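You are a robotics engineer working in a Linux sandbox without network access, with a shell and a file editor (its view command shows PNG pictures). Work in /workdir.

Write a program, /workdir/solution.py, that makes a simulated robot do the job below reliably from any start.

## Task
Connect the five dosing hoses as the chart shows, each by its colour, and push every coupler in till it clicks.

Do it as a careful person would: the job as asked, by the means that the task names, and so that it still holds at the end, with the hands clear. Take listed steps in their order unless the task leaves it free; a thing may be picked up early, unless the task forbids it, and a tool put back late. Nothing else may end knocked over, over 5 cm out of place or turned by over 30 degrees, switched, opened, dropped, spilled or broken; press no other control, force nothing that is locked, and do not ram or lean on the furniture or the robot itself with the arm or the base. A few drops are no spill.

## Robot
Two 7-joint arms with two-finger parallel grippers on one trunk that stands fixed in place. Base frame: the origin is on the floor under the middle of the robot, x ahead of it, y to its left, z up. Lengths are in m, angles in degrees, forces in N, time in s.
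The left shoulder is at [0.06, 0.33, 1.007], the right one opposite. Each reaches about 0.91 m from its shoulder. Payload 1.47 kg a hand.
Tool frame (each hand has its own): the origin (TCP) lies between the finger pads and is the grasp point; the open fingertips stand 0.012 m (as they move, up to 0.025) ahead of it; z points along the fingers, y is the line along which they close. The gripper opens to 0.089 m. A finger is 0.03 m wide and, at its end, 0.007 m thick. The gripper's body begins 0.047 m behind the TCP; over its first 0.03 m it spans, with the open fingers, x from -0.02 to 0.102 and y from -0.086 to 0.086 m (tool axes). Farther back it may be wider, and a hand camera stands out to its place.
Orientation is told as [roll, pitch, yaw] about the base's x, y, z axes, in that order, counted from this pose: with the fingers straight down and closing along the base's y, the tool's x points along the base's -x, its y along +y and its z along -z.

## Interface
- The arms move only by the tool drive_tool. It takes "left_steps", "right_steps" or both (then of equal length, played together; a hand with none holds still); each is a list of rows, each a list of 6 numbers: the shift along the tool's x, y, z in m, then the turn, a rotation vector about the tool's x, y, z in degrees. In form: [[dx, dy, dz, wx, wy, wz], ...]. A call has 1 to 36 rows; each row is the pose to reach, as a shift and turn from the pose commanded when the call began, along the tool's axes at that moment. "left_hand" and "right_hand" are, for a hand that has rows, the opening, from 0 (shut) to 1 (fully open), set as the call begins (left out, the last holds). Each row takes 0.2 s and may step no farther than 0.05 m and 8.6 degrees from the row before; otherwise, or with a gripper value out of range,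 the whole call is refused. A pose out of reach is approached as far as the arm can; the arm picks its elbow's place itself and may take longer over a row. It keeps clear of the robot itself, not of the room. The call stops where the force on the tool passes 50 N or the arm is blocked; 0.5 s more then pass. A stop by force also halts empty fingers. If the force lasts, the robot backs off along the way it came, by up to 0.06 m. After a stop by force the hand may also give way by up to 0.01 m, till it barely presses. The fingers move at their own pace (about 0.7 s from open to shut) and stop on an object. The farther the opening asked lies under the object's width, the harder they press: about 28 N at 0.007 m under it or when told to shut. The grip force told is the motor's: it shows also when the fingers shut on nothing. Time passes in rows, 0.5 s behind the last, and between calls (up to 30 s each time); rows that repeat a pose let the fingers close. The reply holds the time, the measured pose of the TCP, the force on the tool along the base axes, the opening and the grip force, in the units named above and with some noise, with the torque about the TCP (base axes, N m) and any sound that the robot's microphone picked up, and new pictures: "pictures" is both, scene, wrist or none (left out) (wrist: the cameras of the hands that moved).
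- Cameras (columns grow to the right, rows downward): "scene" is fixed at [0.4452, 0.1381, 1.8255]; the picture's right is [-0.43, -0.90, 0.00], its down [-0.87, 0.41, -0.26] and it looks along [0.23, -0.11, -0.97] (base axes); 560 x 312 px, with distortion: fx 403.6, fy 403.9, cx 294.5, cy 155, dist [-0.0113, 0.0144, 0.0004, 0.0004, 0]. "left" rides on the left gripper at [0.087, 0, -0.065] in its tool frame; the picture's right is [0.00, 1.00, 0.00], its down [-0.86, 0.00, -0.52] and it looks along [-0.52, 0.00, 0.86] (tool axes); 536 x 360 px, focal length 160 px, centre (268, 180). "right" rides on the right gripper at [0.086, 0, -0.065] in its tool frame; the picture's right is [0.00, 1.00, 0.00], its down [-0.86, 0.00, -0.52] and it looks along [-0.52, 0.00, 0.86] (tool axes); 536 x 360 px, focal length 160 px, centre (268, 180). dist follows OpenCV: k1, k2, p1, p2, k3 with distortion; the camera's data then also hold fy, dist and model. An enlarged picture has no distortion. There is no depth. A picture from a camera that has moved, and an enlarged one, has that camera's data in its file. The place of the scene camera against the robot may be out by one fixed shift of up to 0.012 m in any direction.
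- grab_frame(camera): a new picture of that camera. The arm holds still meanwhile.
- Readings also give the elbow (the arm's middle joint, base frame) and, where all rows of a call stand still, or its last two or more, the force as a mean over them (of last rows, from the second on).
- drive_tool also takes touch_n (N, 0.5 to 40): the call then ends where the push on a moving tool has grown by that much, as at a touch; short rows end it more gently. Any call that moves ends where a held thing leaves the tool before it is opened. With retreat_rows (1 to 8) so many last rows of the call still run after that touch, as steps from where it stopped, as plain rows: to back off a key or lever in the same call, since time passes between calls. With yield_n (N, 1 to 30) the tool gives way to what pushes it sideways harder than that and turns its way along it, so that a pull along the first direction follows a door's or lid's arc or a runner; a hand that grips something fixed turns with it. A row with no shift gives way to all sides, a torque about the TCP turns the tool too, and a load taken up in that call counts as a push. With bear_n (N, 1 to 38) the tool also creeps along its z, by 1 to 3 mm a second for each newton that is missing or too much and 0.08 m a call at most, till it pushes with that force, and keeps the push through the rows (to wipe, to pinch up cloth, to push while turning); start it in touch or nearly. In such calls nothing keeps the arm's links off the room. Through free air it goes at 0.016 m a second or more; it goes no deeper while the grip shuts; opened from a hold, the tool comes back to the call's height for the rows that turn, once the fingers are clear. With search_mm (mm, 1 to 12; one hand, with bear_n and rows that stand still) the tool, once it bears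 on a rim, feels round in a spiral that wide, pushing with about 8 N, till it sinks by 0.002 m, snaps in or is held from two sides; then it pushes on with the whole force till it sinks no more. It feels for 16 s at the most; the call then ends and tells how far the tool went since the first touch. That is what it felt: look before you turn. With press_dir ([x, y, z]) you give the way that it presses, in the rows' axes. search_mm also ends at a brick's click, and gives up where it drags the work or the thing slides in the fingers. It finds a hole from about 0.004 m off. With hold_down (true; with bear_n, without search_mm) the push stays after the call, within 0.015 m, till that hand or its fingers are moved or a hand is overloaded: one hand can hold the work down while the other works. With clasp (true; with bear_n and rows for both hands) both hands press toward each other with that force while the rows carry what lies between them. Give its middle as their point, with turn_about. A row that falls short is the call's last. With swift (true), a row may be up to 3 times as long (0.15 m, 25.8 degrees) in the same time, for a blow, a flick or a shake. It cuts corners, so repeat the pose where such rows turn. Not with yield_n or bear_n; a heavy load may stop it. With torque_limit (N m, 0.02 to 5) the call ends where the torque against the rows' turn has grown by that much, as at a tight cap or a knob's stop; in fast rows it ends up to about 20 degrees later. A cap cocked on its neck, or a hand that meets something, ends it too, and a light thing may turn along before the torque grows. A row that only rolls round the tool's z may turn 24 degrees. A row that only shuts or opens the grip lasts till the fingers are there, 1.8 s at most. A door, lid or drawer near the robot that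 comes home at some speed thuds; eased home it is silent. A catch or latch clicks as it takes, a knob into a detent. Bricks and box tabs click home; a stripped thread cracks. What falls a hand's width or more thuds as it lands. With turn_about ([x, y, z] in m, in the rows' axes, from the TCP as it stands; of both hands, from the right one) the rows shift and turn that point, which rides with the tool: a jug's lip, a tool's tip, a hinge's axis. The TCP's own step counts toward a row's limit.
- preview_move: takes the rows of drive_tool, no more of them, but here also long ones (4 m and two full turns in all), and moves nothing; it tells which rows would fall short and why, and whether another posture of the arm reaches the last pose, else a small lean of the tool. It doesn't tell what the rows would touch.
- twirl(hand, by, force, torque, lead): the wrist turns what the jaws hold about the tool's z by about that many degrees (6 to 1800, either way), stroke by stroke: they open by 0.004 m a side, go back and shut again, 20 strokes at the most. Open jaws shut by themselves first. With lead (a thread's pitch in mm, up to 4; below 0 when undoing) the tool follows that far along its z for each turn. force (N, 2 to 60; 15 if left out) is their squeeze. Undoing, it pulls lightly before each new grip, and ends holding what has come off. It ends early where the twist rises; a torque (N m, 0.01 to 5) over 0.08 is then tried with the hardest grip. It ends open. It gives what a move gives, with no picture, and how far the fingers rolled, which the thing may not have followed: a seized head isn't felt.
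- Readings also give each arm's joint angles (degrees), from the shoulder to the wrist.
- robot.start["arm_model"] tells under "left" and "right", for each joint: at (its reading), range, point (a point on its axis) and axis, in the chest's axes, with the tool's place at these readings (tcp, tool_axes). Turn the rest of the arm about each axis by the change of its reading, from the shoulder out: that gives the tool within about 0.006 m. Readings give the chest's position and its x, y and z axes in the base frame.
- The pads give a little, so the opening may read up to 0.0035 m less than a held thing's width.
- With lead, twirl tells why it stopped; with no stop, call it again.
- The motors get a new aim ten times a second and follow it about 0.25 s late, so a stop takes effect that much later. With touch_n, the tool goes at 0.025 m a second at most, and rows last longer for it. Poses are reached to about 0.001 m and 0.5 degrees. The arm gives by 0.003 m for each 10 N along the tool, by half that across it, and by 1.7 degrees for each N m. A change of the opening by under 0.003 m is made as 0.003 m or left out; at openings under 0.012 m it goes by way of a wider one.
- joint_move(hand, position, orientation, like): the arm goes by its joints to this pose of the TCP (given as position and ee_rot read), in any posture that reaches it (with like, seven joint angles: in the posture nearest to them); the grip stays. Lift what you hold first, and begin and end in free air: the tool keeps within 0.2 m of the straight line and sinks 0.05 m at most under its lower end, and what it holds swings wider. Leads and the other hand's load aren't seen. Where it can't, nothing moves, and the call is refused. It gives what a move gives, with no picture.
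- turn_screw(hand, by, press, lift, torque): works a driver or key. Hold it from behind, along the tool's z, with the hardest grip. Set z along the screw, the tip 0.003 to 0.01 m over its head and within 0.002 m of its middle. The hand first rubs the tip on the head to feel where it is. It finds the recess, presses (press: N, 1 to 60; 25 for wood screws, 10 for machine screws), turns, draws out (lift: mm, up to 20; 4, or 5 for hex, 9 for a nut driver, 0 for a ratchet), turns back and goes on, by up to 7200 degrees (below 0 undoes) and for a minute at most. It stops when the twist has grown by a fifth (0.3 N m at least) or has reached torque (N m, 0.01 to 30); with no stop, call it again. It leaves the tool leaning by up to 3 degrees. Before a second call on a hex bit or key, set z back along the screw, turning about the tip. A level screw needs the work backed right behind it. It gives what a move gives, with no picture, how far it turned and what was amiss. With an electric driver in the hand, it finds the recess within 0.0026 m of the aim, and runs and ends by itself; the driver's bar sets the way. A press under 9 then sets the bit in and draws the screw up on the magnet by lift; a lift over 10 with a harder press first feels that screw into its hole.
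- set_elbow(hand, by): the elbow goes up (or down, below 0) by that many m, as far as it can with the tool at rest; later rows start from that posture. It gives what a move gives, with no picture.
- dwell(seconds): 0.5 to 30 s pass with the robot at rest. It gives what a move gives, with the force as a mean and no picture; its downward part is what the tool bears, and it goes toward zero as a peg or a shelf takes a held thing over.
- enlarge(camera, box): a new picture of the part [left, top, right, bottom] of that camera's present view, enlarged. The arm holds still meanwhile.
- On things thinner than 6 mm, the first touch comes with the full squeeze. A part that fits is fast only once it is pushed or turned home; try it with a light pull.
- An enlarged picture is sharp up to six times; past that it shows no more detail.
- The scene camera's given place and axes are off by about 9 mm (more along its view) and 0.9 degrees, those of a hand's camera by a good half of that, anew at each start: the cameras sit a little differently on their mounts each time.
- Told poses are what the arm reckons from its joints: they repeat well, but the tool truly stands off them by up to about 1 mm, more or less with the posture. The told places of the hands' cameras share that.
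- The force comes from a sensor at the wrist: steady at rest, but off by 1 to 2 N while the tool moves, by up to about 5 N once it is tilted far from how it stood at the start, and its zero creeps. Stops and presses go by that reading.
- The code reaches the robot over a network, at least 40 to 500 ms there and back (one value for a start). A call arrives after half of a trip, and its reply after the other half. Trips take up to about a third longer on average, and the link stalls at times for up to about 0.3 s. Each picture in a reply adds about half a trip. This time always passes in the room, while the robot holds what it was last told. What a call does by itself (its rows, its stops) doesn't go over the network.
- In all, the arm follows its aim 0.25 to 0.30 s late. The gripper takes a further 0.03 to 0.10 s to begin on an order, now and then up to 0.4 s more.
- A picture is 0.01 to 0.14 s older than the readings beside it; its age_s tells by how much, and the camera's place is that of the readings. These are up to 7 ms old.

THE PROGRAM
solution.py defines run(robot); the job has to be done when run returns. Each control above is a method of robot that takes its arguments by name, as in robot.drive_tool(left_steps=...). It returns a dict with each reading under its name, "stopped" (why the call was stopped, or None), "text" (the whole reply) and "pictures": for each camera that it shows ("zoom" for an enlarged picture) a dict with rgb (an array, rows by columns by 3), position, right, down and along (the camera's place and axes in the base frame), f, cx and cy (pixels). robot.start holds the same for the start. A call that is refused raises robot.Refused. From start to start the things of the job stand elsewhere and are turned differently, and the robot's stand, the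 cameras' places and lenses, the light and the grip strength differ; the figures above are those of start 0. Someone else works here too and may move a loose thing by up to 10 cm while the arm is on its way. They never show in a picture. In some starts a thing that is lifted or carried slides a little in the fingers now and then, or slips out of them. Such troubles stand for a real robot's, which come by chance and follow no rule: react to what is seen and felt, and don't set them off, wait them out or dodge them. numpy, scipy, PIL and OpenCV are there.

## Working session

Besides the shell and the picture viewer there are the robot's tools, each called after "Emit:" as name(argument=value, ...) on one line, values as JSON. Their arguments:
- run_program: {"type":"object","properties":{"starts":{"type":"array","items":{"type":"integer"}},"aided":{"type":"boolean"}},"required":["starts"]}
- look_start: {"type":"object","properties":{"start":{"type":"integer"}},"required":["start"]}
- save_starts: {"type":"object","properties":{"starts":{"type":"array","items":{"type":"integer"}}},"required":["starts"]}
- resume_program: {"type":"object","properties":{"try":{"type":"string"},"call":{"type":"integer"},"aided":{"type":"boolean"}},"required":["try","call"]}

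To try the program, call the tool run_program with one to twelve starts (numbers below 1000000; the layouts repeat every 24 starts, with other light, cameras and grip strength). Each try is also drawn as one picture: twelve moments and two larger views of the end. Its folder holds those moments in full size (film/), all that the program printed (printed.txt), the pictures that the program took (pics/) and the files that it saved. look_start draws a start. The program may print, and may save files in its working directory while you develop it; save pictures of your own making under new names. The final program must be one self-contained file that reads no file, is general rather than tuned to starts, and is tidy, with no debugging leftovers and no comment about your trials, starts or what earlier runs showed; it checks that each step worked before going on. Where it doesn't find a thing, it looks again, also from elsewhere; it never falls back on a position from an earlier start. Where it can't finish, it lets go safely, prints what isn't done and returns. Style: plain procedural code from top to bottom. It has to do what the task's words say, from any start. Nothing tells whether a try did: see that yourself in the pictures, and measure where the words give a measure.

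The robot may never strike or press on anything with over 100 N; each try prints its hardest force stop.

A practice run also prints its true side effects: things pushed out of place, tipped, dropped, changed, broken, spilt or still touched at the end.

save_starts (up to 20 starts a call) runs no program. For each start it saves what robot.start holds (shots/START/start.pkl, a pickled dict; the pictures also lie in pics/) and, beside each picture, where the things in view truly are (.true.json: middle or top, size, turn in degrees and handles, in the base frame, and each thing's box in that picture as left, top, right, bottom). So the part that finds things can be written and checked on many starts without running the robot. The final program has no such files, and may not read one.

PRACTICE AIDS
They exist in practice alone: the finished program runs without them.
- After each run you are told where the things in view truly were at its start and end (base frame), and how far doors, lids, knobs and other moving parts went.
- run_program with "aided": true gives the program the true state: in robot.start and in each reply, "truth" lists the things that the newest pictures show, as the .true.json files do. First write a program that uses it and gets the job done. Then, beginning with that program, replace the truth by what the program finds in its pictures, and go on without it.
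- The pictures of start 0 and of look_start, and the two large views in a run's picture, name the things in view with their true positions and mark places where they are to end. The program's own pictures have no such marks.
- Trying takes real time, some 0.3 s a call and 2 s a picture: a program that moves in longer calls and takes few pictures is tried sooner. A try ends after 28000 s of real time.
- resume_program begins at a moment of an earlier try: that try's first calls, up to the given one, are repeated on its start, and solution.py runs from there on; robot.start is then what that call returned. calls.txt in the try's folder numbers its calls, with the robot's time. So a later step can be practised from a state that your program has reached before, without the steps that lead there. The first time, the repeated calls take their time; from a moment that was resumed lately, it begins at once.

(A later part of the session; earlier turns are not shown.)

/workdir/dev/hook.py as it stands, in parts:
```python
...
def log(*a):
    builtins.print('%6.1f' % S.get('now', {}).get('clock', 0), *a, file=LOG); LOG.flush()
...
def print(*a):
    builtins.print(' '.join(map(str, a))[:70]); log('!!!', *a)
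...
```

```bash
cd /workdir && cat src/c_see.py
```

```text
# ---------------------------------------------------------------- pictures

def project(picture, points):
    offset = np.asarray(points, float) - picture['position']
    depth = np.maximum(offset @ picture['along'], 1e-3)
    return np.stack([picture['cx'] - 0.5 + picture['f'] * (offset @ picture['right']) / depth,
                     picture['cy'] - 0.5 + picture['f'] * (offset @ picture['down']) / depth], -1)


def rays(picture, pixels):
    """Directions through pixels, each one metre deep along the view."""
    slopes = (np.asarray(pixels, float) + 0.5 - [picture['cx'], picture['cy']]) / picture['f']
    return picture['along'] + slopes[..., :1] * picture['right'] + slopes[..., 1:] * picture['down']


def on_level(picture, pixels, height):
    ray = rays(picture, pixels)
    return picture['position'] + ray * (height - picture['position'][2]) / np.minimum(ray[..., 2:], -1e-3)


def sample(image, pixels):
    """Values of an image at pixels, zero outside of it."""
    return ndimage.map_coordinates(image, [pixels[..., 1], pixels[..., 0]], order=1, output=np.float32)


def in_view(picture, point, margin=5):
    size = np.array(picture['rgb'].shape[1::-1])
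    return bool(np.all(np.abs(project(picture, point) - size / 2) < size / 2 - margin))


def remounted(picture, offset):
    """The picture with its camera shifted and turned on its mount."""
    axes = np.column_stack([picture['right'], picture['down'], picture['along']])
    right, down, along = (axes @ Rot.from_rotvec(offset[3:]).as_matrix()).T
    return dict(picture, position=picture['position'] + axes @ offset[:3], right=right, down=down, along=along)


def rejointed(picture, offsets):
    """The picture with each joint of its arm turned by a small angle."""
    points, axes = picture['joints']
    rot = Rot.from_rotvec(offsets @ axes).as_matrix()
    return dict(picture, position=picture['position'] + offsets @ np.cross(axes, picture['position'] - points),
                **{key: rot @ picture[key] for key in ('right', 'down', 'along')})


def colour_cast(rgb):
    pixels = rgb[::4, ::4].reshape(-1, 3).astype(np.float32) + 1
    greys = pixels[(pixels.max(1) > 110) & (pixels.max(1) < 246) & (pixels.min(1) > 0.75 * pixels.max(1))]
    return np.median(greys / greys.mean(1, keepdims=True), 0) if len(greys) > 100 else np.ones(3, np.float32)


def wide_picture(hand, corrected=True):
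    picture = dict(S['robot'].grab_frame(camera=hand)['pictures'][hand], hand=hand)
    S['cast'][hand] = picture['cast'] = colour_cast(picture['rgb'])
    S['lens'][hand] = picture, tool_pose(hand)
    picture['joints'] = [part[0] for part in forward(hand, S['now'][hand + '_joint angles'])[2:]]
    return remounted(picture, S['mount'][hand]) if corrected else picture


def close_picture(hand, point, zoom):
    """An enlarged picture around a point in the room."""
    last, (old_place, old_frame) = S['lens'][hand]
    place, frame = tool_pose(hand)
    column, row = project(remounted(last, S['mount'][hand]), old_place + old_frame @ frame.T @ (point - place))
    height, width = last['rgb'].shape[:2]
    left = int(np.clip(column - width / zoom / 2, 0, width - width / zoom))
    top = int(np.clip(row - height / zoom / 2, 0, height - height / zoom))
    reply = S['robot'].enlarge(camera=hand, box=[left, top, left + int(width / zoom), top + int(height / zoom)])
    return remounted(dict(reply['pictures']['zoom'], hand=hand, cast=S['cast'][hand]), S['mount'][hand])


def colour_mask(picture, hues):
    if 'hsv' not in picture:
        balanced = cv2.GaussianBlur(picture['rgb'] / (255 * picture['cast']), (0, 0), 0.6).astype(np.float32)
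        picture['hsv'] = cv2.cvtColor(balanced, cv2.COLOR_RGB2HSV)
    hue, saturation, value = np.moveaxis(picture['hsv'], 2, 0)
    return ((hue - hues[0]) % 360 < hues[1] - hues[0]) & (saturation > 0.29) & (saturation * value > 0.05)


def patch(picture, point, size=200, grain=0.0005):
    """The picture redrawn as if its camera looked straight at a point, with a fixed size of pixel there."""
    along = unit(point - picture['position'])
    right = unit(np.cross(picture['down'], along))
    view = dict(position=picture['position'], along=along, right=right, down=np.cross(along, right), cx=size / 2,
                cy=size / 2, f=np.linalg.norm(point - picture['position']) / grain, grain=grain, cast=picture['cast'])
    pixels = project(picture, view['position'] + rays(view, np.moveaxis(np.mgrid[:size, :size][::-1], 0, 2)))
    return dict(view, rgb=cv2.remap(picture['rgb'], pixels.astype(np.float32), None, cv2.INTER_CUBIC))


# ---------------------------------------------------------------- sockets

def socket_pixels(picture, height, low, high):
    """Pixels and scores of small dark or glinting discs on a level, between two corners on it."""
    xs, ys = np.meshgrid(np.arange(low[0], high[0], 0.001), np.arange(low[1], high[1], 0.001), indexing='ij')
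    pixels = project(picture, np.stack([xs, ys, np.full_like(xs, height)], -1)).astype(np.float32)
    grey = cv2.remap(picture['rgb'], pixels, None, cv2.INTER_CUBIC).max(2).astype(np.float32)
    core, soft = cv2.GaussianBlur(grey, (0, 0), 1.4), cv2.GaussianBlur(grey, (0, 0), 0.8)
    ring = np.stack([np.roll(soft, np.round(7 * np.array([np.cos(t), np.sin(t)])).astype(int), (0, 1))
                     for t in np.arange(12) * np.pi / 6])
    darkest, usual, brightest = ring.min(0), np.median(ring, 0), ring.max(0)
    contrast = np.maximum(darkest - core, core - brightest) - 0.3 * (brightest - darkest)
    score = contrast / (np.maximum(usual, core) + 25)
    peaks = (score == ndimage.maximum_filter(score, 9)) & (score > 0.12)
    di, dj = np.mgrid[-6:7, -6:7]
    found = []
    for i, j in np.argwhere(peaks[8:-8, 8:-8]) + 8:
        share = (grey[i - 6:i + 7, j - 6:j + 7] - usual[i, j]) / (core[i, j] - usual[i, j])
        weight = np.clip(share - 0.35, 0, 0.5) * (di ** 2 + dj ** 2 <= 36) + 1e-9
        shift = 0.001 * np.array([(weight * di).sum(), (weight * dj).sum()]) / weight.sum()
        spot = np.array([xs[i, j] + shift[0], ys[i, j] + shift[1], height])
        if angle_between(picture['position'] - spot, Z) < 60:
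            found.append([*project(picture, spot), score[i, j]])
    return np.reshape(found, (-1, 3))


def likely_foot(pictures, spots):
    """The place of the water point's foot that most of the spots in the pictures vote for, or None."""
    best = (0, None)
    for height in np.arange(0.70, 0.785, 0.01):
        feet = np.vstack([on_level(picture, pixels, height + socket[2]) - socket
                          for picture, pixels in zip(pictures, spots) for socket in FIXED_SOCKETS])
        votes = [np.exp(-np.sum((feet - foot) ** 2, 1) / 0.009 ** 2).sum() for foot in feet]
        if votes and max(votes) > best[0]:
            best = max(votes), feet[np.argmax(votes)]
    return best[1]


def fit_station(pictures, spots, foot, mounts):
    """Moves the row of sockets, the cameras on their mounts and the joints till the sockets fall on spots."""
    def unpack(values):
        mounts, offsets = {'left': values[4:10], 'right': values[17:23]}, {'left': values[10:17], 'right': values[23:]}
        views = [rejointed(remounted(view, mounts[view['hand']]), offsets[view['hand']]) for view in pictures]
        return values[:3] + FIXED_SOCKETS @ turn(Z, np.degrees(values[3])).T, mounts, views

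    def misses(values):
        sockets, _, views = unpack(values)
        seen = np.ravel([(project(views[k], sockets[i]) - pixel) / 0.3 for k, i, pixel in sights])
        return np.r_[np.sign(seen) * np.sqrt(2 * np.hypot(1, seen) - 2), values[3:] / spread]

    spread = np.r_[0.005, np.tile([0.005, 0.005, 0.008] + [0.007] * 3 + [0.001] * 7, 2)]
    values = np.r_[foot, 0, mounts['left'], np.zeros(7), mounts['right'], np.zeros(7)]
    for tolerance in (0.016, 0.008, 0.004, 0.002):
        sockets, _, views = unpack(values)
        sights = []
        for k, i in np.ndindex(len(views), len(sockets)):
            gaps = np.linalg.norm(on_level(views[k], spots[k], sockets[i, 2]) - sockets[i], axis=1)
            if len(gaps) and gaps.min() < tolerance:
                sights.append((k, i, spots[k][gaps.argmin()]))
        result = least_squares(misses, values, x_scale=0.001, ftol=1e-4, max_nfev=30)
        values = result.x
    sockets, mounts, _ = unpack(values)
    return dict(foot=values[:3], sockets=sockets, mounts=mounts, sights=sights, merit=4 * len(sights) - result.cost,
                plausible=np.abs(values[3:] / spread).max() < 4)


def locate_station(pictures):
    """Finds the row of fixed sockets in uncorrected pictures, and with it how the last one's camera sits."""
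    spots = [socket_pixels(picture, 0.8, (0.6, -0.7), (0.9, 0.45))[:, :2] for picture in pictures]
    hand, fits = pictures[-1]['hand'], []
    for shift in (0.0, -0.012, 0.012):
        mounts = dict(S['mount'], **{hand: np.r_[0, 0, shift, 0, 0, 0]})
        foot = likely_foot([remounted(picture, mounts[picture['hand']]) for picture in pictures], spots)
        if foot is None:
            return False
        fits.append(fit_station(pictures, spots, foot, mounts))
    best = max(fits, key=lambda fit: fit['merit'])
    seen_by = np.bincount([k for k, _, _ in best['sights']], minlength=len(pictures))
    good_views = sum(picture['hand'] == hand and count >= 2 for picture, count in zip(pictures, seen_by))
    if not best['plausible'] or len({i for _, i, _ in best['sights']}) < 7 or good_views < 3:
        return False
    S['foot'], S['sockets'][2:], S['mount'] = best['foot'], best['sockets'], best['mounts']
    return True


def can_socket(picture, index):
    """The socket in the white cap of a can, or None."""
    height, foot = S['foot'][2] + CAN_HEIGHT, S['foot']
    paint = colour_mask(picture, CAN_HUES[index]).astype(np.float32)
    white = (picture['hsv'][..., 1] < 0.22).astype(np.float32) * (picture['hsv'][..., 2] > 0.35)
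    circle = turn(Z, np.arange(0, 360, 15.0)) @ X
    best = (0.0, None)
    for *pixel, score in socket_pixels(picture, height, foot[:2] + [-0.2, 0.45], foot[:2] + [0.25, 1.0]):
        spot = on_level(picture, pixel, height)
        cap = sample(white, project(picture, spot + 0.015 * circle)).mean()
        can = sample(paint, project(picture, spot + 0.036 * circle - 0.022 * Z)).mean()
        if cap > 0.8 and can > 0.4 and score > best[0]:
            best = score, spot
    return best[1]


# ---------------------------------------------------------------- the chart

def chart_headings(picture):
    """For the largest blue patches ahead, one of which heads the chart: the pixel under it and its width."""
    blue = colour_mask(picture, HUES['blue'])[:len(picture['rgb']) // 2].astype(np.uint8)
    patches = cv2.connectedComponentsWithStats(cv2.morphologyEx(blue, cv2.MORPH_CLOSE, np.ones((3, 3))))[2][1:]
    return [((left + width / 2, top + width / 2), width)
            for left, top, width, _, _ in sorted(patches, key=lambda stats: -stats[4])[:2] if width > 40]


def read_chart(picture):
    """For each colour its two sockets, counted from the left: the chart's lines as they leave the row of terminals."""
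    labels = sum((k + 1) * colour_mask(picture, hues).astype(np.uint8) for k, hues in enumerate(HUES.values()))
    height, width = labels.shape
    votes = {}
    for slope in np.arange(-0.4, 0.4, 0.012):
        sheared = cv2.warpAffine(labels, np.array([[1, 0, 0], [-slope, 1, slope * width / 2]]), (width, height),
                                 flags=cv2.INTER_NEAREST)
        for row in sheared[np.all([(sheared == k + 1).any(1) for k in range(len(HUES))], 0)]:
            edges = np.flatnonzero(np.diff(row, prepend=0, append=0))
            strokes = [(row[a], (a + b) / 2) for a, b in zip(edges[:-1], edges[1:]) if row[a] and 2 <= b - a <= 12]
            for k in range(len(strokes) - 9):
                colours, columns = zip(*strokes[k:k + 10])
                gaps = np.diff(columns)
                if all(colours.count(c) == 2 for c in colours) and gaps.max() < 2 * gaps.min():
                    votes[colours] = votes.get(colours, 0) + 1
    order = max(votes, key=votes.get, default=None)
    if order is None or votes[order] < max(4, 0.8 * sum(votes.values())):
        return None
    return {colour: [i for i, c in enumerate(order) if c == k + 1] for k, colour in enumerate(HUES)}


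# ---------------------------------------------------------------- couplers

def ring(radius, along, count=6):
    angles = np.arange(count) * 2 * np.pi / count
    return np.column_stack([radius * np.cos(angles), radius * np.sin(angles), np.full(count, along)])


BODY = np.vstack([ring(radius, along) for along, radius in HEXAGON])
FERRULE = np.vstack([ring(0.005, BODY_BACK, 8), ring(0.0045, FERRULE_END, 8)])
NOSE = np.vstack([ring(0.0038, BODY_FRONT, 8), ring(0.0038, NOSE_END, 8)])
HOSE_STUB = np.vstack([ring(0.003, FERRULE_END, 8), ring(0.003, FERRULE_END - 0.016, 8)])


def axes_along(axis):
    """Axes for a coupler, the last toward its nose."""
    across = unit(np.cross(Z + 1e-6 * X, axis))
    return np.column_stack([np.cross(across, axis), across, axis])


def coupler_patch(picture, centre, colour):
    view = patch(picture, centre)
    mask = cv2.morphologyEx(colour_mask(view, HUES[colour]).astype(np.uint8), cv2.MORPH_CLOSE, np.ones((3, 3)))
    inside, outside = (cv2.distanceTransform(m, cv2.DIST_L2, 5) for m in (mask, 1 - mask))
    depth = np.clip(inside - outside + 0.5 - mask, -30, 30) * view['grain']
    return dict(view, mask=mask > 0, depth=cv2.GaussianBlur(depth, (0, 0), 1))


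def silhouette(view, centre, axes, parts):
    """An image of convex parts of a coupler, painted in the given order with the given values."""
    image = np.zeros(view['mask'].shape, np.uint8)
    for corners, value in parts:
        outline = cv2.convexHull(np.round(8 * project(view, centre + corners @ axes.T)).astype(np.int32))
        cv2.fillConvexPoly(image, outline, value, shift=3)
    return image


def likeness(view, centre, axes):
    """How well a coupler so placed explains the colour in and just around its outline, from 0 to 1."""
    parts = [(NOSE, 0), (BODY, 1), (FERRULE, 0), (HOSE_STUB, 1)]
    drawn = silhouette(view, centre, axes, parts if axes[:, 2] @ view['along'] > 0 else parts[::-1])
    around = cv2.dilate(drawn, np.ones((15, 15), np.uint8)) > 0
    return (view['mask'] & (drawn > 0)).sum() / max(1, ((view['mask'] & around) | (drawn > 0)).sum())


def outline_points(view, centre, axes):
    """Points of the hexagon, in its own axes, that lie on its free outline."""
    hull = BODY[cv2.convexHull(project(view, centre + BODY @ axes.T).astype(np.float32), returnPoints=False)[:, 0]]
    points = np.vstack([np.linspace(a, b, 2 + int(np.linalg.norm(b - a) / 0.004))[:-1]
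                        for a, b in zip(hull, np.roll(hull, -1, 0))])
    behind = axes[:, 2] @ view['along'] > 0
    cover = silhouette(view, centre, axes, [(FERRULE, 1), (HOSE_STUB, 1)] if behind else [(NOSE, 1), (HOSE_STUB, 1)])
    return points[sample(cv2.dilate(cover, np.ones((3, 3), np.uint8)), project(view, centre + points @ axes.T)) < 0.5]


def placed(centre, axes, **more):
    return dict(centre=centre, axes=axes, axis=axes[:, 2], **more)


def fit_outline(views, centre, axis):
    """Moves a coupler till its outline lies on the edge of its colour."""
    def moved(values):
        return centre + values[:3], Rot.from_rotvec(values[3:]).as_matrix() @ axes_along(axis)

    def misses(values):
        place, turned = moved(values)
        edges = np.concatenate([sample(view['depth'], project(view, place + points @ turned.T))
                                for view, points in zip(views, outlines)]) / 0.0006
        return np.r_[np.sign(edges) * np.sqrt(np.log1p(edges ** 2)), values[:3] / 0.01, values[3:] / 0.7]

    def slopes(values):
        return np.column_stack([(misses(values + step) - misses(values - step)) / (2 * step.sum())
                                for step in np.diag([1e-4] * 3 + [6e-3] * 3)])

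    values = np.zeros(6)
    for _ in range(3):
        outlines = [outline_points(view, *moved(values)) for view in views]
        values = least_squares(misses, values, slopes, x_scale=[0.001] * 3 + [0.06] * 3, max_nfev=8).x
    return placed(*moved(values), match=np.mean([likeness(view, *moved(values)) for view in views]))


@lru_cache
def edge_marks():
    """Points on the edges of a coupler, in its own axes, and the way the edge runs at each."""
    rims = [*BODY.reshape(4, 6, 3)[1:], *(ring(radius, along, 14) for along, radius in ROUND_RIMS)]
    lines = [*zip(BODY[:12], BODY[6:18]), *(line for rim in rims for line in zip(rim, np.roll(rim, 1, 0)))]
    marks = [(point, unit(b - a)) for a, b in lines
             for point in np.linspace(a, b, 3 + 2 * int(np.linalg.norm(b - a) / 0.0028))[1::2]]
    return np.transpose(marks, (1, 0, 2))


def visible_marks(view, centre, axes):
    """The marks that the coupler itself does not hide."""
    points, ways = edge_marks()
    sights = points + np.geomspace(0.0005, 0.035, 14)[:, None, None] * unit((view['position'] - centre) @ axes - points)
    to_flats = np.abs(sights[..., :2] @ ring(CORNER_RADIUS / FLAT_RADIUS, 0, 12)[1:6:2, :2].T).max(-1)
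    on_hexagon = (sights[..., 2] > BODY_BACK) & (sights[..., 2] < BODY_FRONT)
    outward = np.where(on_hexagon, to_flats, np.linalg.norm(sights[..., :2], axis=-1))
    seen = (outward > np.interp(sights[..., 2], *PROFILE.T) - 0.00005).all(0)
    return points[seen], ways[seen]


def edge_image(view):
    """For each pixel the direction of its edge as a tensor, faint edges made as strong as sharp ones."""
    image = np.log(cv2.GaussianBlur(view['rgb'].astype(np.float32), (0, 0), 1) + 25)
    across, down = (cv2.Sobel(image, -1, *way, scale=1 / 8) for way in ((1, 0), (0, 1)))
    tensor = np.dstack([(down * down).sum(2), -2 * (across * down).sum(2), (across * across).sum(2)])
    return tensor / (cv2.dilate(tensor[..., 0] + tensor[..., 2], np.ones((5, 5))) + 0.008 ** 2)[..., None]


def edge_support(view, image, centres, axes):
    """For rows of like poses, how much of the coupler's edges lies on edges of the picture."""
    points, ways = visible_marks(view, centres.mean(0), axes.mean(0))
    points, ways = centres[:, None] + points @ axes.transpose(0, 2, 1), ways @ axes.transpose(0, 2, 1)
    pixels = project(view, points)
    dx, dy = np.moveaxis(project(view, points + view['grain'] * ways) - pixels, 2, 0)
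    tensor, length = cv2.remap(image, pixels.astype(np.float32), None, cv2.INTER_LINEAR), np.hypot(dx, dy) + 1e-6
    along = tensor[..., 0] * dx * dx + tensor[..., 1] * dx * dy + tensor[..., 2] * dy * dy
    return (along / length - 0.15 * length).sum(1)


def fit_edges(pictures, colour, coupler, trust_axes, shifts, turns):
    """Moves a coupler till its edges lie on those in the pictures; shifts and turns tell how far it may well be off."""
    views = [patch(picture, coupler['centre'], 260, 0.0003) for picture in pictures]
    images = [edge_image(view) for view in views]
    stages = [[cv2.GaussianBlur(image, (0, 0), blur) for image in images] for blur in np.geomspace(1.5, 0.4, 8)]
    random, fits = np.random.default_rng(len(S['tried'])), []
    for roll in range(0, 60, 10):
        values = random.normal(size=(2000, 7)) * random.choice([1, 1, 2], (2000, 1))
        for stage in stages:
            centres = coupler['centre'] + values[:, :3] * shifts @ trust_axes.T
            axes = (Rot.from_rotvec(values[:, 3:6] * turns @ trust_axes.T, degrees=True).as_matrix()
                    @ coupler['axes'] @ turn(Z, roll + 3 * values[:, 6]))
            merits = sum(edge_support(view, image, centres, axes) for view, image in zip(views, stage))
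            merits = (merits - 0.1 * (values[:, :6] ** 2).sum(1)) / len(views)
            order = np.argsort(-merits)[:10]
            scatter = random.multivariate_normal(np.zeros(7), 0.3 * np.cov(values[order].T) + 0.003 * np.eye(7), 110)
            values = np.vstack([values[order], np.tile(values[order], (11, 1)) + scatter])
        top = order[:5]
        fits.append(placed(centres[top].mean(0), Rot.from_matrix(axes[top]).mean().as_matrix(), edges=merits.max()))
    best = max(fits, key=lambda fit: fit['edges'])
    views = [coupler_patch(picture, best['centre'], colour) for picture in pictures]
    return dict(best, match=np.mean([likeness(view, best['centre'], best['axes']) for view in views]))


def certainty(fit):
    """How well edges and colour together bear a fit out: about 1.7 for a coupler in plain view, under 1 for none."""
    return fit['edges'] / 40 + fit['match']


def outline_fits(pictures, colour, centre):
    """Rough poses of a coupler of this colour near a point, from pictures taken at different places, the best first."""
    views = [coupler_patch(picture, centre, colour) for picture in pictures]
    steps = np.arange(150) + 0.5
    heights = 1 - 2 * steps / len(steps)
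    ways = np.column_stack([*(np.sqrt(1 - heights ** 2) * [np.cos(2.4 * steps), np.sin(2.4 * steps)]), heights])
    scores = np.array([sum(likeness(view, centre + 0.003 * way, axes_along(way)) for view in views) for way in ways])
    first = ways[scores.argmax()]
    second = ways[np.where(angle_between(ways, first) > 50, scores, 0).argmax()]
    fits = [fit_outline(views, centre + 0.003 * way, way) for way in (first, second)]
    return sorted(fits, key=lambda fit: -fit['match'])


def measure_coupler(pictures, colour, centre):
    """The pose of a coupler of this colour near a point, from enlarged pictures."""
    rough = outline_fits(pictures, colour, centre)
    fits = [fit_edges(pictures, colour, fit, np.eye(3), [0.0008] * 3, [3.5] * 3) for fit in rough
            if fit['match'] > max(0.5, rough[0]['match'] - 0.12)]
    return max(fits, key=lambda fit: fit['edges'], default=dict(rough[0], edges=0))


def thick_spots(picture, colour):
    """Pixels where this colour is thicker than a hose and thinner than a can, with half the thickness in pixels."""
    mask = cv2.resize(colour_mask(picture, HUES[colour]).astype(np.uint8), None, fx=2, fy=2)
    thickness = cv2.distanceTransform(cv2.morphologyEx(mask, cv2.MORPH_CLOSE, np.ones((3, 3))), cv2.DIST_L2, 5) / 2
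    expected = FLAT_RADIUS * picture['f'] / (picture['position'][2] - S['foot'][2])
    smooth = cv2.GaussianBlur(thickness ** 2, (0, 0), 1.6 * expected)
    peaks = (smooth == cv2.dilate(smooth, np.ones((int(4 * expected),) * 2))) & (smooth > 0)
    peaks = np.argwhere(peaks & (thickness > 0.3 * expected) & (thickness < 3 * expected))
    return (peaks[:, ::-1] - 0.5) / 2, thickness[peaks[:, 0], peaks[:, 1]]


def could_be_loose(point):
    low, high = S['foot'] + TABLE
    return (np.all(point > low - [0.08, 0.06, 0.05]) and np.all(point < high + [-0.2, 0.02, 0.22])
            and box_distance(point, fixture_boxes()) > 0.002
            and all(np.linalg.norm(point - S['sockets'][i] - 0.016 * Z) > 0.014 for i in S['plugged']))


def coupler_spots(pictures, colour, wanted):
    """Wanted places where pictures from at least two sides show a lump of this colour, the best seen first."""
    spots = [(k, ray, half / picture['f']) for k, picture in enumerate(pictures)
             for pixels, halves in [thick_spots(picture, colour)] for ray, half in zip(rays(picture, pixels), halves)]
    crossings = []
    for n, (k, ray, half) in enumerate(spots):
        for j, other, other_half in spots[:n]:
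            if j != k and 12 < angle_between(ray, other) < 110:
                eye, other_eye = pictures[k]['position'], pictures[j]['position']
                depths = np.linalg.lstsq(np.column_stack([ray, -other]), other_eye - eye, rcond=None)[0]
                a, b, radii = eye + depths[0] * ray, other_eye + depths[1] * other, depths * [half, other_half]
                if np.linalg.norm(a - b) < 0.007 and 0.0048 < radii.min() and radii.max() < 0.014:
                    crossings.append((a + b) / 2)
    crossings = np.reshape([point for point in crossings if wanted(point)], (-1, 3))
    found = []
    while len(crossings):
        close = np.linalg.norm(crossings[:, None] - crossings, axis=2) < 0.01
        found.append(np.median(crossings[close[close.sum(1).argmax()]], 0))
        crossings = crossings[np.linalg.norm(crossings - found[-1], axis=1) > 0.02]
    return found


def hose_places(pictures, colour, start):
    """Places where every picture shows a thin line of this colour, with its way from a start; the farthest first."""
    points = S['foot'] + lattice(*(np.arange(low, high, 0.004) for low, high in ((-0.2, 0.13), (-0.1, 0.95), (0, 0.3))))
    for picture in pictures:
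        lines = cv2.morphologyEx(colour_mask(picture, HUES[colour]).astype(np.uint8), cv2.MORPH_TOPHAT, np.ones((9, 9)))
        points = points[sample(lines, project(picture, points)) > 0.3]
    points, places = points[box_distance(points, fixture_boxes()) > 0.004], []
    for point in points:
        near = points[np.linalg.norm(points - point, axis=1) < 0.02]
        if len(near) > 8 and all(np.linalg.norm(point - place['centre']) > 0.02 for place in places):
            _, spreads, (way, _, _) = np.linalg.svd(near - near.mean(0), full_matrices=False)
            if spreads[0] > max(2.5 * spreads[1], 0.009 * np.sqrt(len(near))):
                places.append(placed(near.mean(0), axes_along(way * np.copysign(1, way @ (point - start)))))
    return sorted(places, key=lambda place: -np.linalg.norm(place['centre'] - start))
```

```bash
cd /workdir && grep -n "seated" runs/038_start27/log.txt | head -12; awk '/=== END purple/{c++} c>=1' runs/038_start27/log.txt | grep -A32 "socket 7" | cut -c1-220 | head -70
```

```text
698: 858.7   seated green [ 0.731 -0.314  0.823] 0.2 1.66
706: 864.1   seated green [ 0.734 -0.226  0.798] -0.5 1.67
714: 868.6   seated purple [ 0.73  -0.175  0.798] 1.5 1.78
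722: 873.2   seated red [ 0.731 -0.12   0.798] 0.2 1.76
730: 877.8   seated purple [ 0.729 -0.003  0.823] -0.1 1.66
741: 889.3   seated blue [0.726 0.066 0.823] 0.8 1.66
749: 893.8   seated red [0.727 0.154 0.823] -0.2 1.65
757: 898.4   seated yellow [0.729 0.226 0.823] -0.4 1.66
765: 902.7   seated blue [0.753 0.364 0.909] 0.1 1.58
773: 908.0   seated yellow [0.724 0.499 0.909] -0.0 1.53
 695.2   socket 7 [ 0.7297 -0.1747  0.7853] [0. 0. 0.]
 695.2 #402 enlarge [201, 182, 335, 272]
 695.2   held [-0.0087 -0.0002  0.0199] lean 10.5 moved [ 1.5  0.  -2.6] short 0.0058 edges 27 match 0.75 err [-1.2  0.2  0.9] tilt 13/11
 695.2 #403 drive l  [0.7083, -0.1684, 0.833] [ 58  83 -23  57  52 -35 -16]  F [1.3, -0.4, -3.8] gap 0.0183  
 698.1 #404 drive l {'touch_n': 2.5} [0.713, -0.1692, 0.8245] [ 58  85 -24  53  54 -33 -17]  F [0.9, -0.6, -3.8] gap 0.0183 stopped in row 9 (left hand): the force on the tool changed by as much as was asked; the command
 700.7   nose [ 0.1 -0.3  0. ] tilt 0.4
 700.7 #405 drive l {'touch_n': 7} [0.7125, -0.1694, 0.824] [ 58  85 -24  53  54 -33 -17]  F [1.9, -0.4, -3.8] gap 0.0183 stopped in row 5 (left hand): the force on the tool changed by as much as was asked; the commanded
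 702.4   push 7 False [-0.4 -0.5 -0.5] [-0.19, -0.44, -0.05]
 702.4 #406 drive l {'bear_n': 10, 'search_mm': 5} [0.711, -0.17, 0.8158] [ 58  90 -27  46  61 -34 -21]  F [1.1, -0.8, -3.2] gap 0.0183 stopped in row 3 (left hand): it sank and bears again, or is held from two sides; th
 705.5   hole [-0.5 -1.  -8.1]
 705.5 #407 drive l {'touch_n': 25} [0.7122, -0.1706, 0.8136] [ 57  98 -33  33  75 -32 -30]  F [2.0, 0.0, -3.5] gap 0.0183 stopped in row 16 (left hand): the force on the tool changed by as much as was asked; the command
 709.4   push 25 False [ 2.  -2.  -9.6] [-0.25, -0.57, -0.05]
 709.4 #408 drive l {'left_hand': 0.25} [0.7123, -0.1704, 0.8135] [ 57  98 -32  34  74 -32 -30]  F [1.4, -0.4, -3.9] gap 0.022  
 710.8 #409 drive l  [0.7119, -0.171, 0.8167] [ 57  97 -31  35  72 -33 -29]  F [2.0, -0.1, -3.9] gap 0.022  
 711.9 #410 drive l {'left_hand': 0.0} [0.7121, -0.1705, 0.8168] [ 58  96 -31  36  72 -32 -29]  F [2.0, 1.9, -3.1] gap 0.0183  
 713.6 #411 drive l {'touch_n': 32} [0.7118, -0.1707, 0.8158] [ 62 102 -54  35  89 -27 -22]  F [4.9, 2.6, 16.3] gap 0.0183  
 717.1   push 32 False [ 2.5 -2.4 -6.9] [-0.23, -0.92, 0.08]
 717.1 #412 drive l {'touch_n': 20} [0.7122, -0.1704, 0.8161] [ 60  94 -36  45  65 -32 -15]  F [7.7, -3.5, -3.9] gap 0.0183  
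 718.9 #413 enlarge [202, 183, 336, 273]
 718.9   held [-0.0117 -0.0007  0.0189] lean 9.5 moved [-3.  -0.5 -1. ] short 0.0087 edges 30 match 0.79 err [-0.2  0.9 -0.8] tilt 3/3
 718.9 #414 drive l  [0.7105, -0.1682, 0.8189] [ 61  86 -31  56  55 -32  -9]  F [15.5, -10.7, -22.4] gap 0.0183  
 721.2 #415 drive l {'touch_n': 2.5} [0.7104, -0.168, 0.8194] [ 61  86 -30  57  54 -32  -8]  F [4.3, -2.0, -4.7] gap 0.0183 stopped in row 3 (left hand): the force on the tool changed by as much as was asked; the command
 722.4   nose [-4.6  2.1 -8. ] tilt 1.8
 722.4 #416 drive l {'touch_n': 7} [0.7104, -0.1682, 0.8194] [ 61  86 -31  56  54 -32  -8]  F [2.2, 0.4, -2.8] gap 0.0183 stopped in row 6 (left hand): the force on the tool changed by as much as was asked; the commanded
 724.3   push 7 False [-4.5  1.9 -8. ] [-0.12, -0.39, 0.02]
 724.3 #417 drive l {'bear_n': 10, 'search_mm': 7} [0.7124, -0.1693, 0.8148] [ 60  99 -44  35  85 -28 -26]  F [-5.8, 1.5, 6.7] gap 0.0161  ['the left tool went since the first touch: [0.0023, -0.0015, -0.0047]']
 741.6   hole [  0.1   0.3 -11.5]
 741.6 #418 drive l {'touch_n': 25} [0.7123, -0.1692, 0.8126] [ 62 101 -50  36  88 -27 -21]  F [6.9, -6.5, 6.9] gap 0.0161  
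 743.8   push 25 False [  0.5  -0.1 -13.4] [-0.42, -0.91, 0.07]
 743.8 #419 drive l {'left_hand': 0.25} [0.7125, -0.1692, 0.8099] [ 62 101 -50  36  87 -27 -21]  F [1.8, -0.6, -3.4] gap 0.022  ['heard: snap']
 745.9 #420 drive l  [0.7134, -0.1661, 0.8061] [ 63  99 -48  42  79 -27 -14]  F [0.1, -3.2, -2.2] gap 0.0223  
 747.0 #421 drive l {'left_hand': 0.0} [0.7121, -0.1687, 0.8061] [ 63  99 -48  42  77 -27 -12]  F [0.2, -5.8, -1.9] gap 0.0161  
 748.3 #422 drive l {'touch_n': 32} [0.7134, -0.1697, 0.8018] [ 73 118 -92  59  71 -11  43]  F [1.3, -1.6, -2.6] gap 0.0161 stopped in row 24 (left hand): the force on the tool changed by as much as was asked; the comman
```

```bash
cd /workdir && cat > dev/t80.py <<'E'
import glob,re,collections,numpy as np
rows=[]
for f in sorted(glob.glob('runs/0[23][0-9]_start*/log.txt')):
    L=open(f).read().split('\n'); sock=None
    for i,l in enumerate(L):
        m=re.search(r'  socket (\d)',l)
        if m: sock=int(m.group(1))
        if '   hole ' in l:
            p=L[i-1] if '#' in L[i-1] else L[i-2]
            m=re.search(r'drive (\w) .*?\] \[\s*([-\d ]+)\]',p)
            if not m: continue
            j=[int(x) for x in m.group(2).split()]
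            nxt=[x for x in L[i+1:i+4] if 'push 25' in x]
            rows.append((f.split('/')[1],sock,m.group(1),j[3],nxt and 'True' in nxt[0]))
by=collections.defaultdict(list)
for r in rows: by[r[1],r[2]].append(r)
for k in sorted(by): 
    j=np.array([r[3] for r in by[k]]); print(k,len(j),'j4 min %d med %d'%(j.min(),np.median(j)),'click %.2f'%np.mean([bool(r[4]) for r in by[k]]))
print([r for r in rows if r[3]<72])
E
python3 dev/t80.py
```

```text
(0, 'l') 64 j4 min 108 med 119 click 0.95
(1, 'l') 63 j4 min 102 med 120 click 0.92
(2, 'l') 54 j4 min 72 med 109 click 0.78
(2, 'r') 11 j4 min 43 med 80 click 0.82
(3, 'l') 54 j4 min 94 med 105 click 0.91
(3, 'r') 9 j4 min 103 med 104 click 1.00
(4, 'l') 22 j4 min 90 med 104 click 0.86
(4, 'r') 45 j4 min 100 med 108 click 0.84
(5, 'r') 65 j4 min 102 med 116 click 0.74
(6, 'r') 65 j4 min 100 med 115 click 0.92
(7, 'l') 12 j4 min 25 med 40 click 0.50
(7, 'r') 55 j4 min 108 med 113 click 0.71
(8, 'r') 76 j4 min 111 med 118 click 0.82
(9, 'r') 75 j4 min 71 med 116 click 0.88
[('021_start10', 2, 'r', 68, True), ('021_start17', 7, 'l', 25, False), ('021_start4', 2, 'r', 69, True), ('022_start18', 2, 'r', 69, True), ('022_start27', 7, 'l', 49, True), ('022_start9', 7, 'l', 37, True), ('023_start60', 7, 'l', 38, True), ('023_start67', 2, 'r', 43, True), ('024_start75', 7, 'l', 45, False), ('024_start81', 7, 'l', 38, True), ('024_start90', 2, 'r', 70, True), ('032_start17', 7, 'l', 53, False), ('032_start3', 7, 'l', 37, True), ('038_start25', 9, 'r', 71, True), ('038_start27', 7, 'l', 46, False), ('038_start27', 7, 'l', 35, False), ('038_start27', 7, 'l', 43, True), ('038_start33', 7, 'l', 66, False)]
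```

```bash
cd /workdir && for r in 021_start17 022_start27 022_start9 023_start60 024_start75 024_start81 032_start17 032_start3 038_start27 038_start33; do echo "== $r"; tac runs/$r/log.txt | awk '/socket 7/{f=1} f{print} f&&/=== END/{exit}' | tac | grep "=== END\|leans\|grip \|measure" | cut -c1-200; done; echo; r=023_start67;  tac runs/$r/log.txt | awk '/socket 2/{f=1} f{print} f&&/=== END/{exit}' | tac | grep "=== END\|leans\|grip \|measure" | cut -c1-200
```

```text
== 021_start17
 461.9 === END purple [0, 1, 2, 4, 8, 9] [[0.61, 0.493, 0.75], [0.577, 0.154, 0.751]]
 472.4   measure purple [0.5779 0.1495 0.7475] [ 0.01 -1.    0.01] edges 34 match 0.90 err [-0.1 -1.5 -0.5] tilt 91/90
 472.4   leans left {10: 1.74, 16: 0.83, 22: 0.7, 28: 0.9}
 472.4   leans right {10: 0.04, 16: 0.24, 22: 0.45, 28: 0.65}
 472.4   grip left 0.009 cost 2.51 depth 0.003 lean 16 z [ 0.   -0.28 -0.96]
 472.4   grip right 0.009 cost 3.03 depth 0.000 lean 10 z [ 0.26 -0.17 -0.95]
== 022_start27
 544.2 === END purple [0, 1, 2, 3, 4, 6, 8, 9] [[0.563, 0.534, 0.751], [0.569, 0.193, 0.752]]
 551.6   measure purple [0.5677 0.1906 0.7481] [ 0.01 -1.    0.  ] edges 38 match 0.90 err [-0.3  1.6  0.1] tilt 90/90
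 551.6   leans left {3: 2.4, 10: 1.73, 16: 1.64, 22: 1.61, 28: 1.58}
 551.6   leans right {3: 2.06, 10: 0.17, 16: 0.39, 22: 0.71, 28: 0.96}
 551.6   grip left 0.009 cost 2.74 depth 0.005 lean 10 z [ 0.   -0.17 -0.98]
 551.6   grip right 0.009 cost 3.30 depth 0.004 lean 3 z [ 0.17 -0.05 -0.98]
== 022_start9
 478.8 === END purple [0, 1, 2, 3, 4, 6, 8, 9] [[0.583, 0.564, 0.749], [0.565, 0.222, 0.751]]
 485.9   measure purple [0.564  0.219  0.7485] [-0.06 -1.    0.01] edges 37 match 0.90 err [-1.  -0.   0.5] tilt 91/90
 485.9   leans left {3: 2.15, 10: 1.54, 16: 1.45, 22: 1.41, 28: 1.37}
 485.9   leans right {3: 1.95, 10: 0.08, 16: 0.29, 22: 0.51, 28: 0.75}
 485.9   grip left 0.009 cost 2.54 depth 0.005 lean 10 z [-0.01 -0.17 -0.98]
 485.9   grip right 0.009 cost 4.21 depth 0.002 lean 3 z [ 0.26 -0.07 -0.96]
== 023_start60
 447.9 === END purple [0, 1, 2, 3, 4, 6, 8, 9] [[0.579, 0.552, 0.749], [0.569, 0.208, 0.752]]
 453.0   measure purple [0.5703 0.2066 0.7479] [-0.01 -1.   -0.04] edges 29 match 0.88 err [ 1.3 -0.4 -0.1] tilt 87/90
 453.0   leans left {3: 2.22, 10: 1.52, 16: 1.41, 22: 1.45, 28: 1.42}
 453.0   leans right {3: 1.88, 10: 0.11, 16: 0.35, 22: 0.56, 28: 0.81}
 453.0   grip left 0.009 cost 2.52 depth 0.005 lean 10 z [-0.   -0.17 -0.98]
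 453.0   grip right 0.009 cost 3.86 depth 0.002 lean 3 z [ 0.26 -0.05 -0.96]
== 024_start75
 615.2 === END purple [0, 1, 2, 3, 6, 8, 9] [[0.562, 0.533, 0.748], [0.569, 0.191, 0.752]]
 620.6   measure purple [0.5682 0.1897 0.7498] [ 0.01 -1.    0.01] edges 36 match 0.89 err [ 0.2 -0.3  1.8] tilt 91/90
 620.6   leans left {3: 2.31, 10: 1.54, 16: 1.51, 22: 1.5, 28: 1.45}
 620.6   leans right {3: 1.91, 10: 0.14, 16: 0.38, 22: 0.6, 28: 0.83}
 620.6   grip left 0.009 cost 2.34 depth 0.006 lean 10 z [ 0.   -0.17 -0.98]
 620.6   grip right 0.009 cost 2.62 depth 0.002 lean 10 z [ 0.26 -0.17 -0.95]
== 024_start81
 409.1 === END purple [0, 1, 2, 3, 4, 6, 8, 9] [[0.583, 0.561, 0.752], [0.566, 0.221, 0.75]]
 414.6   measure purple [0.5648 0.2171 0.7475] [-0.06 -1.    0.01] edges 35 match 0.90 err [-0.2 -1.9 -0.5] tilt 91/90
 414.6   leans left {3: 2.21, 10: 1.44, 16: 1.32, 22: 1.41, 28: 1.42}
 414.6   leans right {3: 1.94, 10: 0.09, 16: 0.32, 22: 0.54, 28: 0.81}
 414.6   grip left 0.009 cost 2.44 depth 0.005 lean 10 z [-0.01 -0.17 -0.98]
 414.6   grip right 0.009 cost 4.05 depth 0.002 lean 3 z [ 0.26 -0.07 -0.96]
== 032_start17
 742.6 === END purple [0, 1, 2, 4] [[0.611, 0.494, 0.747], [0.578, 0.153, 0.751]]
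 753.1   measure purple [0.5773 0.1503 0.7484] [-0.13 -0.99  0.02] edges 34 match 0.90 err [ 0.3 -0.7  0.4] tilt 91/90
 753.1   leans left {10: 1.73, 16: 0.83, 22: 0.7, 28: 0.9}
 753.1   leans right {3: 1.92, 10: 0.04, 16: 0.21, 22: 0.41, 28: 0.61}
 753.1   grip left [0.577 0.15  0.748] cost 2.48 depth 0.003 lean 16 z [-0.03 -0.27 -0.96]
 753.1   grip right [0.577 0.15  0.748] cost 2.87 depth 0.005 lean 3 z [ 0.08 -0.06 -0.99]
== 032_start3
 799.8 === END purple [0, 1, 2, 3, 4, 6, 8, 9] [[0.563, 0.535, 0.747], [0.569, 0.192, 0.751]]
 806.1   measure purple [0.5686 0.1891 0.7482] [ 0.01 -1.    0.  ] edges 36 match 0.89 err [0.6 0.1 0.2] tilt 90/90
 806.1   leans left {3: 2.27, 10: 1.54, 16: 1.43, 22: 1.41, 28: 1.37}
 806.1   leans right {3: 1.93, 10: 0.08, 16: 0.31, 22: 0.52, 28: 0.76}
 806.1   grip left [0.569 0.189 0.748] cost 2.55 depth 0.005 lean 10 z [ 0.   -0.17 -0.98]
 806.1   grip right [0.569 0.189 0.748] cost 3.51 depth 0.000 lean 10 z [ 0.26 -0.17 -0.95]
== 038_start27
 657.1 === END purple [0, 1, 2, 3, 4, 6, 8, 9] [[0.563, 0.536, 0.749], [0.569, 0.192, 0.752]]
 663.0   measure purple [0.5675 0.1906 0.7483] [ 0.02 -1.   -0.  ] edges 38 match 0.90 err [-0.5  1.6  0.3] tilt 90/90
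 663.0   leans left {3: 2.34, 10: 1.56, 16: 1.62, 22: 1.59, 28: 1.59}
 663.0   leans right {3: 2.04, 10: 0.15, 16: 0.43, 22: 0.69, 28: 0.98}
 663.0   grip left [0.567 0.191 0.748] cost 2.58 depth 0.005 lean 10 z [ 0.   -0.17 -0.98]
 663.0   grip right [0.567 0.191 0.748] cost 3.28 depth 0.004 lean 3 z [ 0.17 -0.05 -0.98]
== 038_start33
 508.5 === END purple [0, 1, 2, 3, 4, 6, 8, 9] [[0.582, 0.563, 0.751], [0.565, 0.222, 0.752]]
 514.1   measure purple [0.5638 0.2199 0.7476] [-0.05 -1.    0.01] edges 37 match 0.89 err [-1.2  0.9 -0.4] tilt 90/90
 514.1   leans left {3: 2.31, 10: 1.7, 16: 1.61, 22: 1.52, 28: 1.52}
 514.1   leans right {3: 1.93, 10: 0.18, 16: 0.4, 22: 0.62, 28: 0.9}
 514.1   grip left [0.564 0.22  0.748] cost 2.70 depth 0.005 lean 10 z [-0.01 -0.17 -0.98]
 514.1   grip right [0.564 0.22  0.748] cost 4.21 depth 0.002 lean 3 z [ 0.26 -0.07 -0.96]

 151.5 === END yellow [8, 9] [[0.649, 0.443, 0.745], [0.652, -0.013, 0.749]]
 177.1   measure yellow [0.642  0.4489 0.7403] [-0.03  1.   -0.05] edges 22 match 0.79 err [ 3.  -0.1 -7.7] tilt 87/90
 184.9   measure yellow [ 0.6507 -0.018   0.7485] [ 0.03 -1.    0.01] edges 34 match 0.89 err [-1.3 -1.   0.5] tilt 91/90
 184.9   leans left {3: 0.79, 10: 0.25, 16: 0.49, 22: 0.75, 28: 1.05}
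 184.9   leans right {3: 0.74, 10: 0.23, 16: 0.39, 22: 0.6, 28: 0.8}
 184.9   grip left 0.009 cost 2.77 depth 0.002 lean 3 z [ 0.26 -0.05 -0.96]
 184.9   grip right 0.009 cost 2.73 depth 0.002 lean 3 z [ 0.26 -0.05 -0.96]
```

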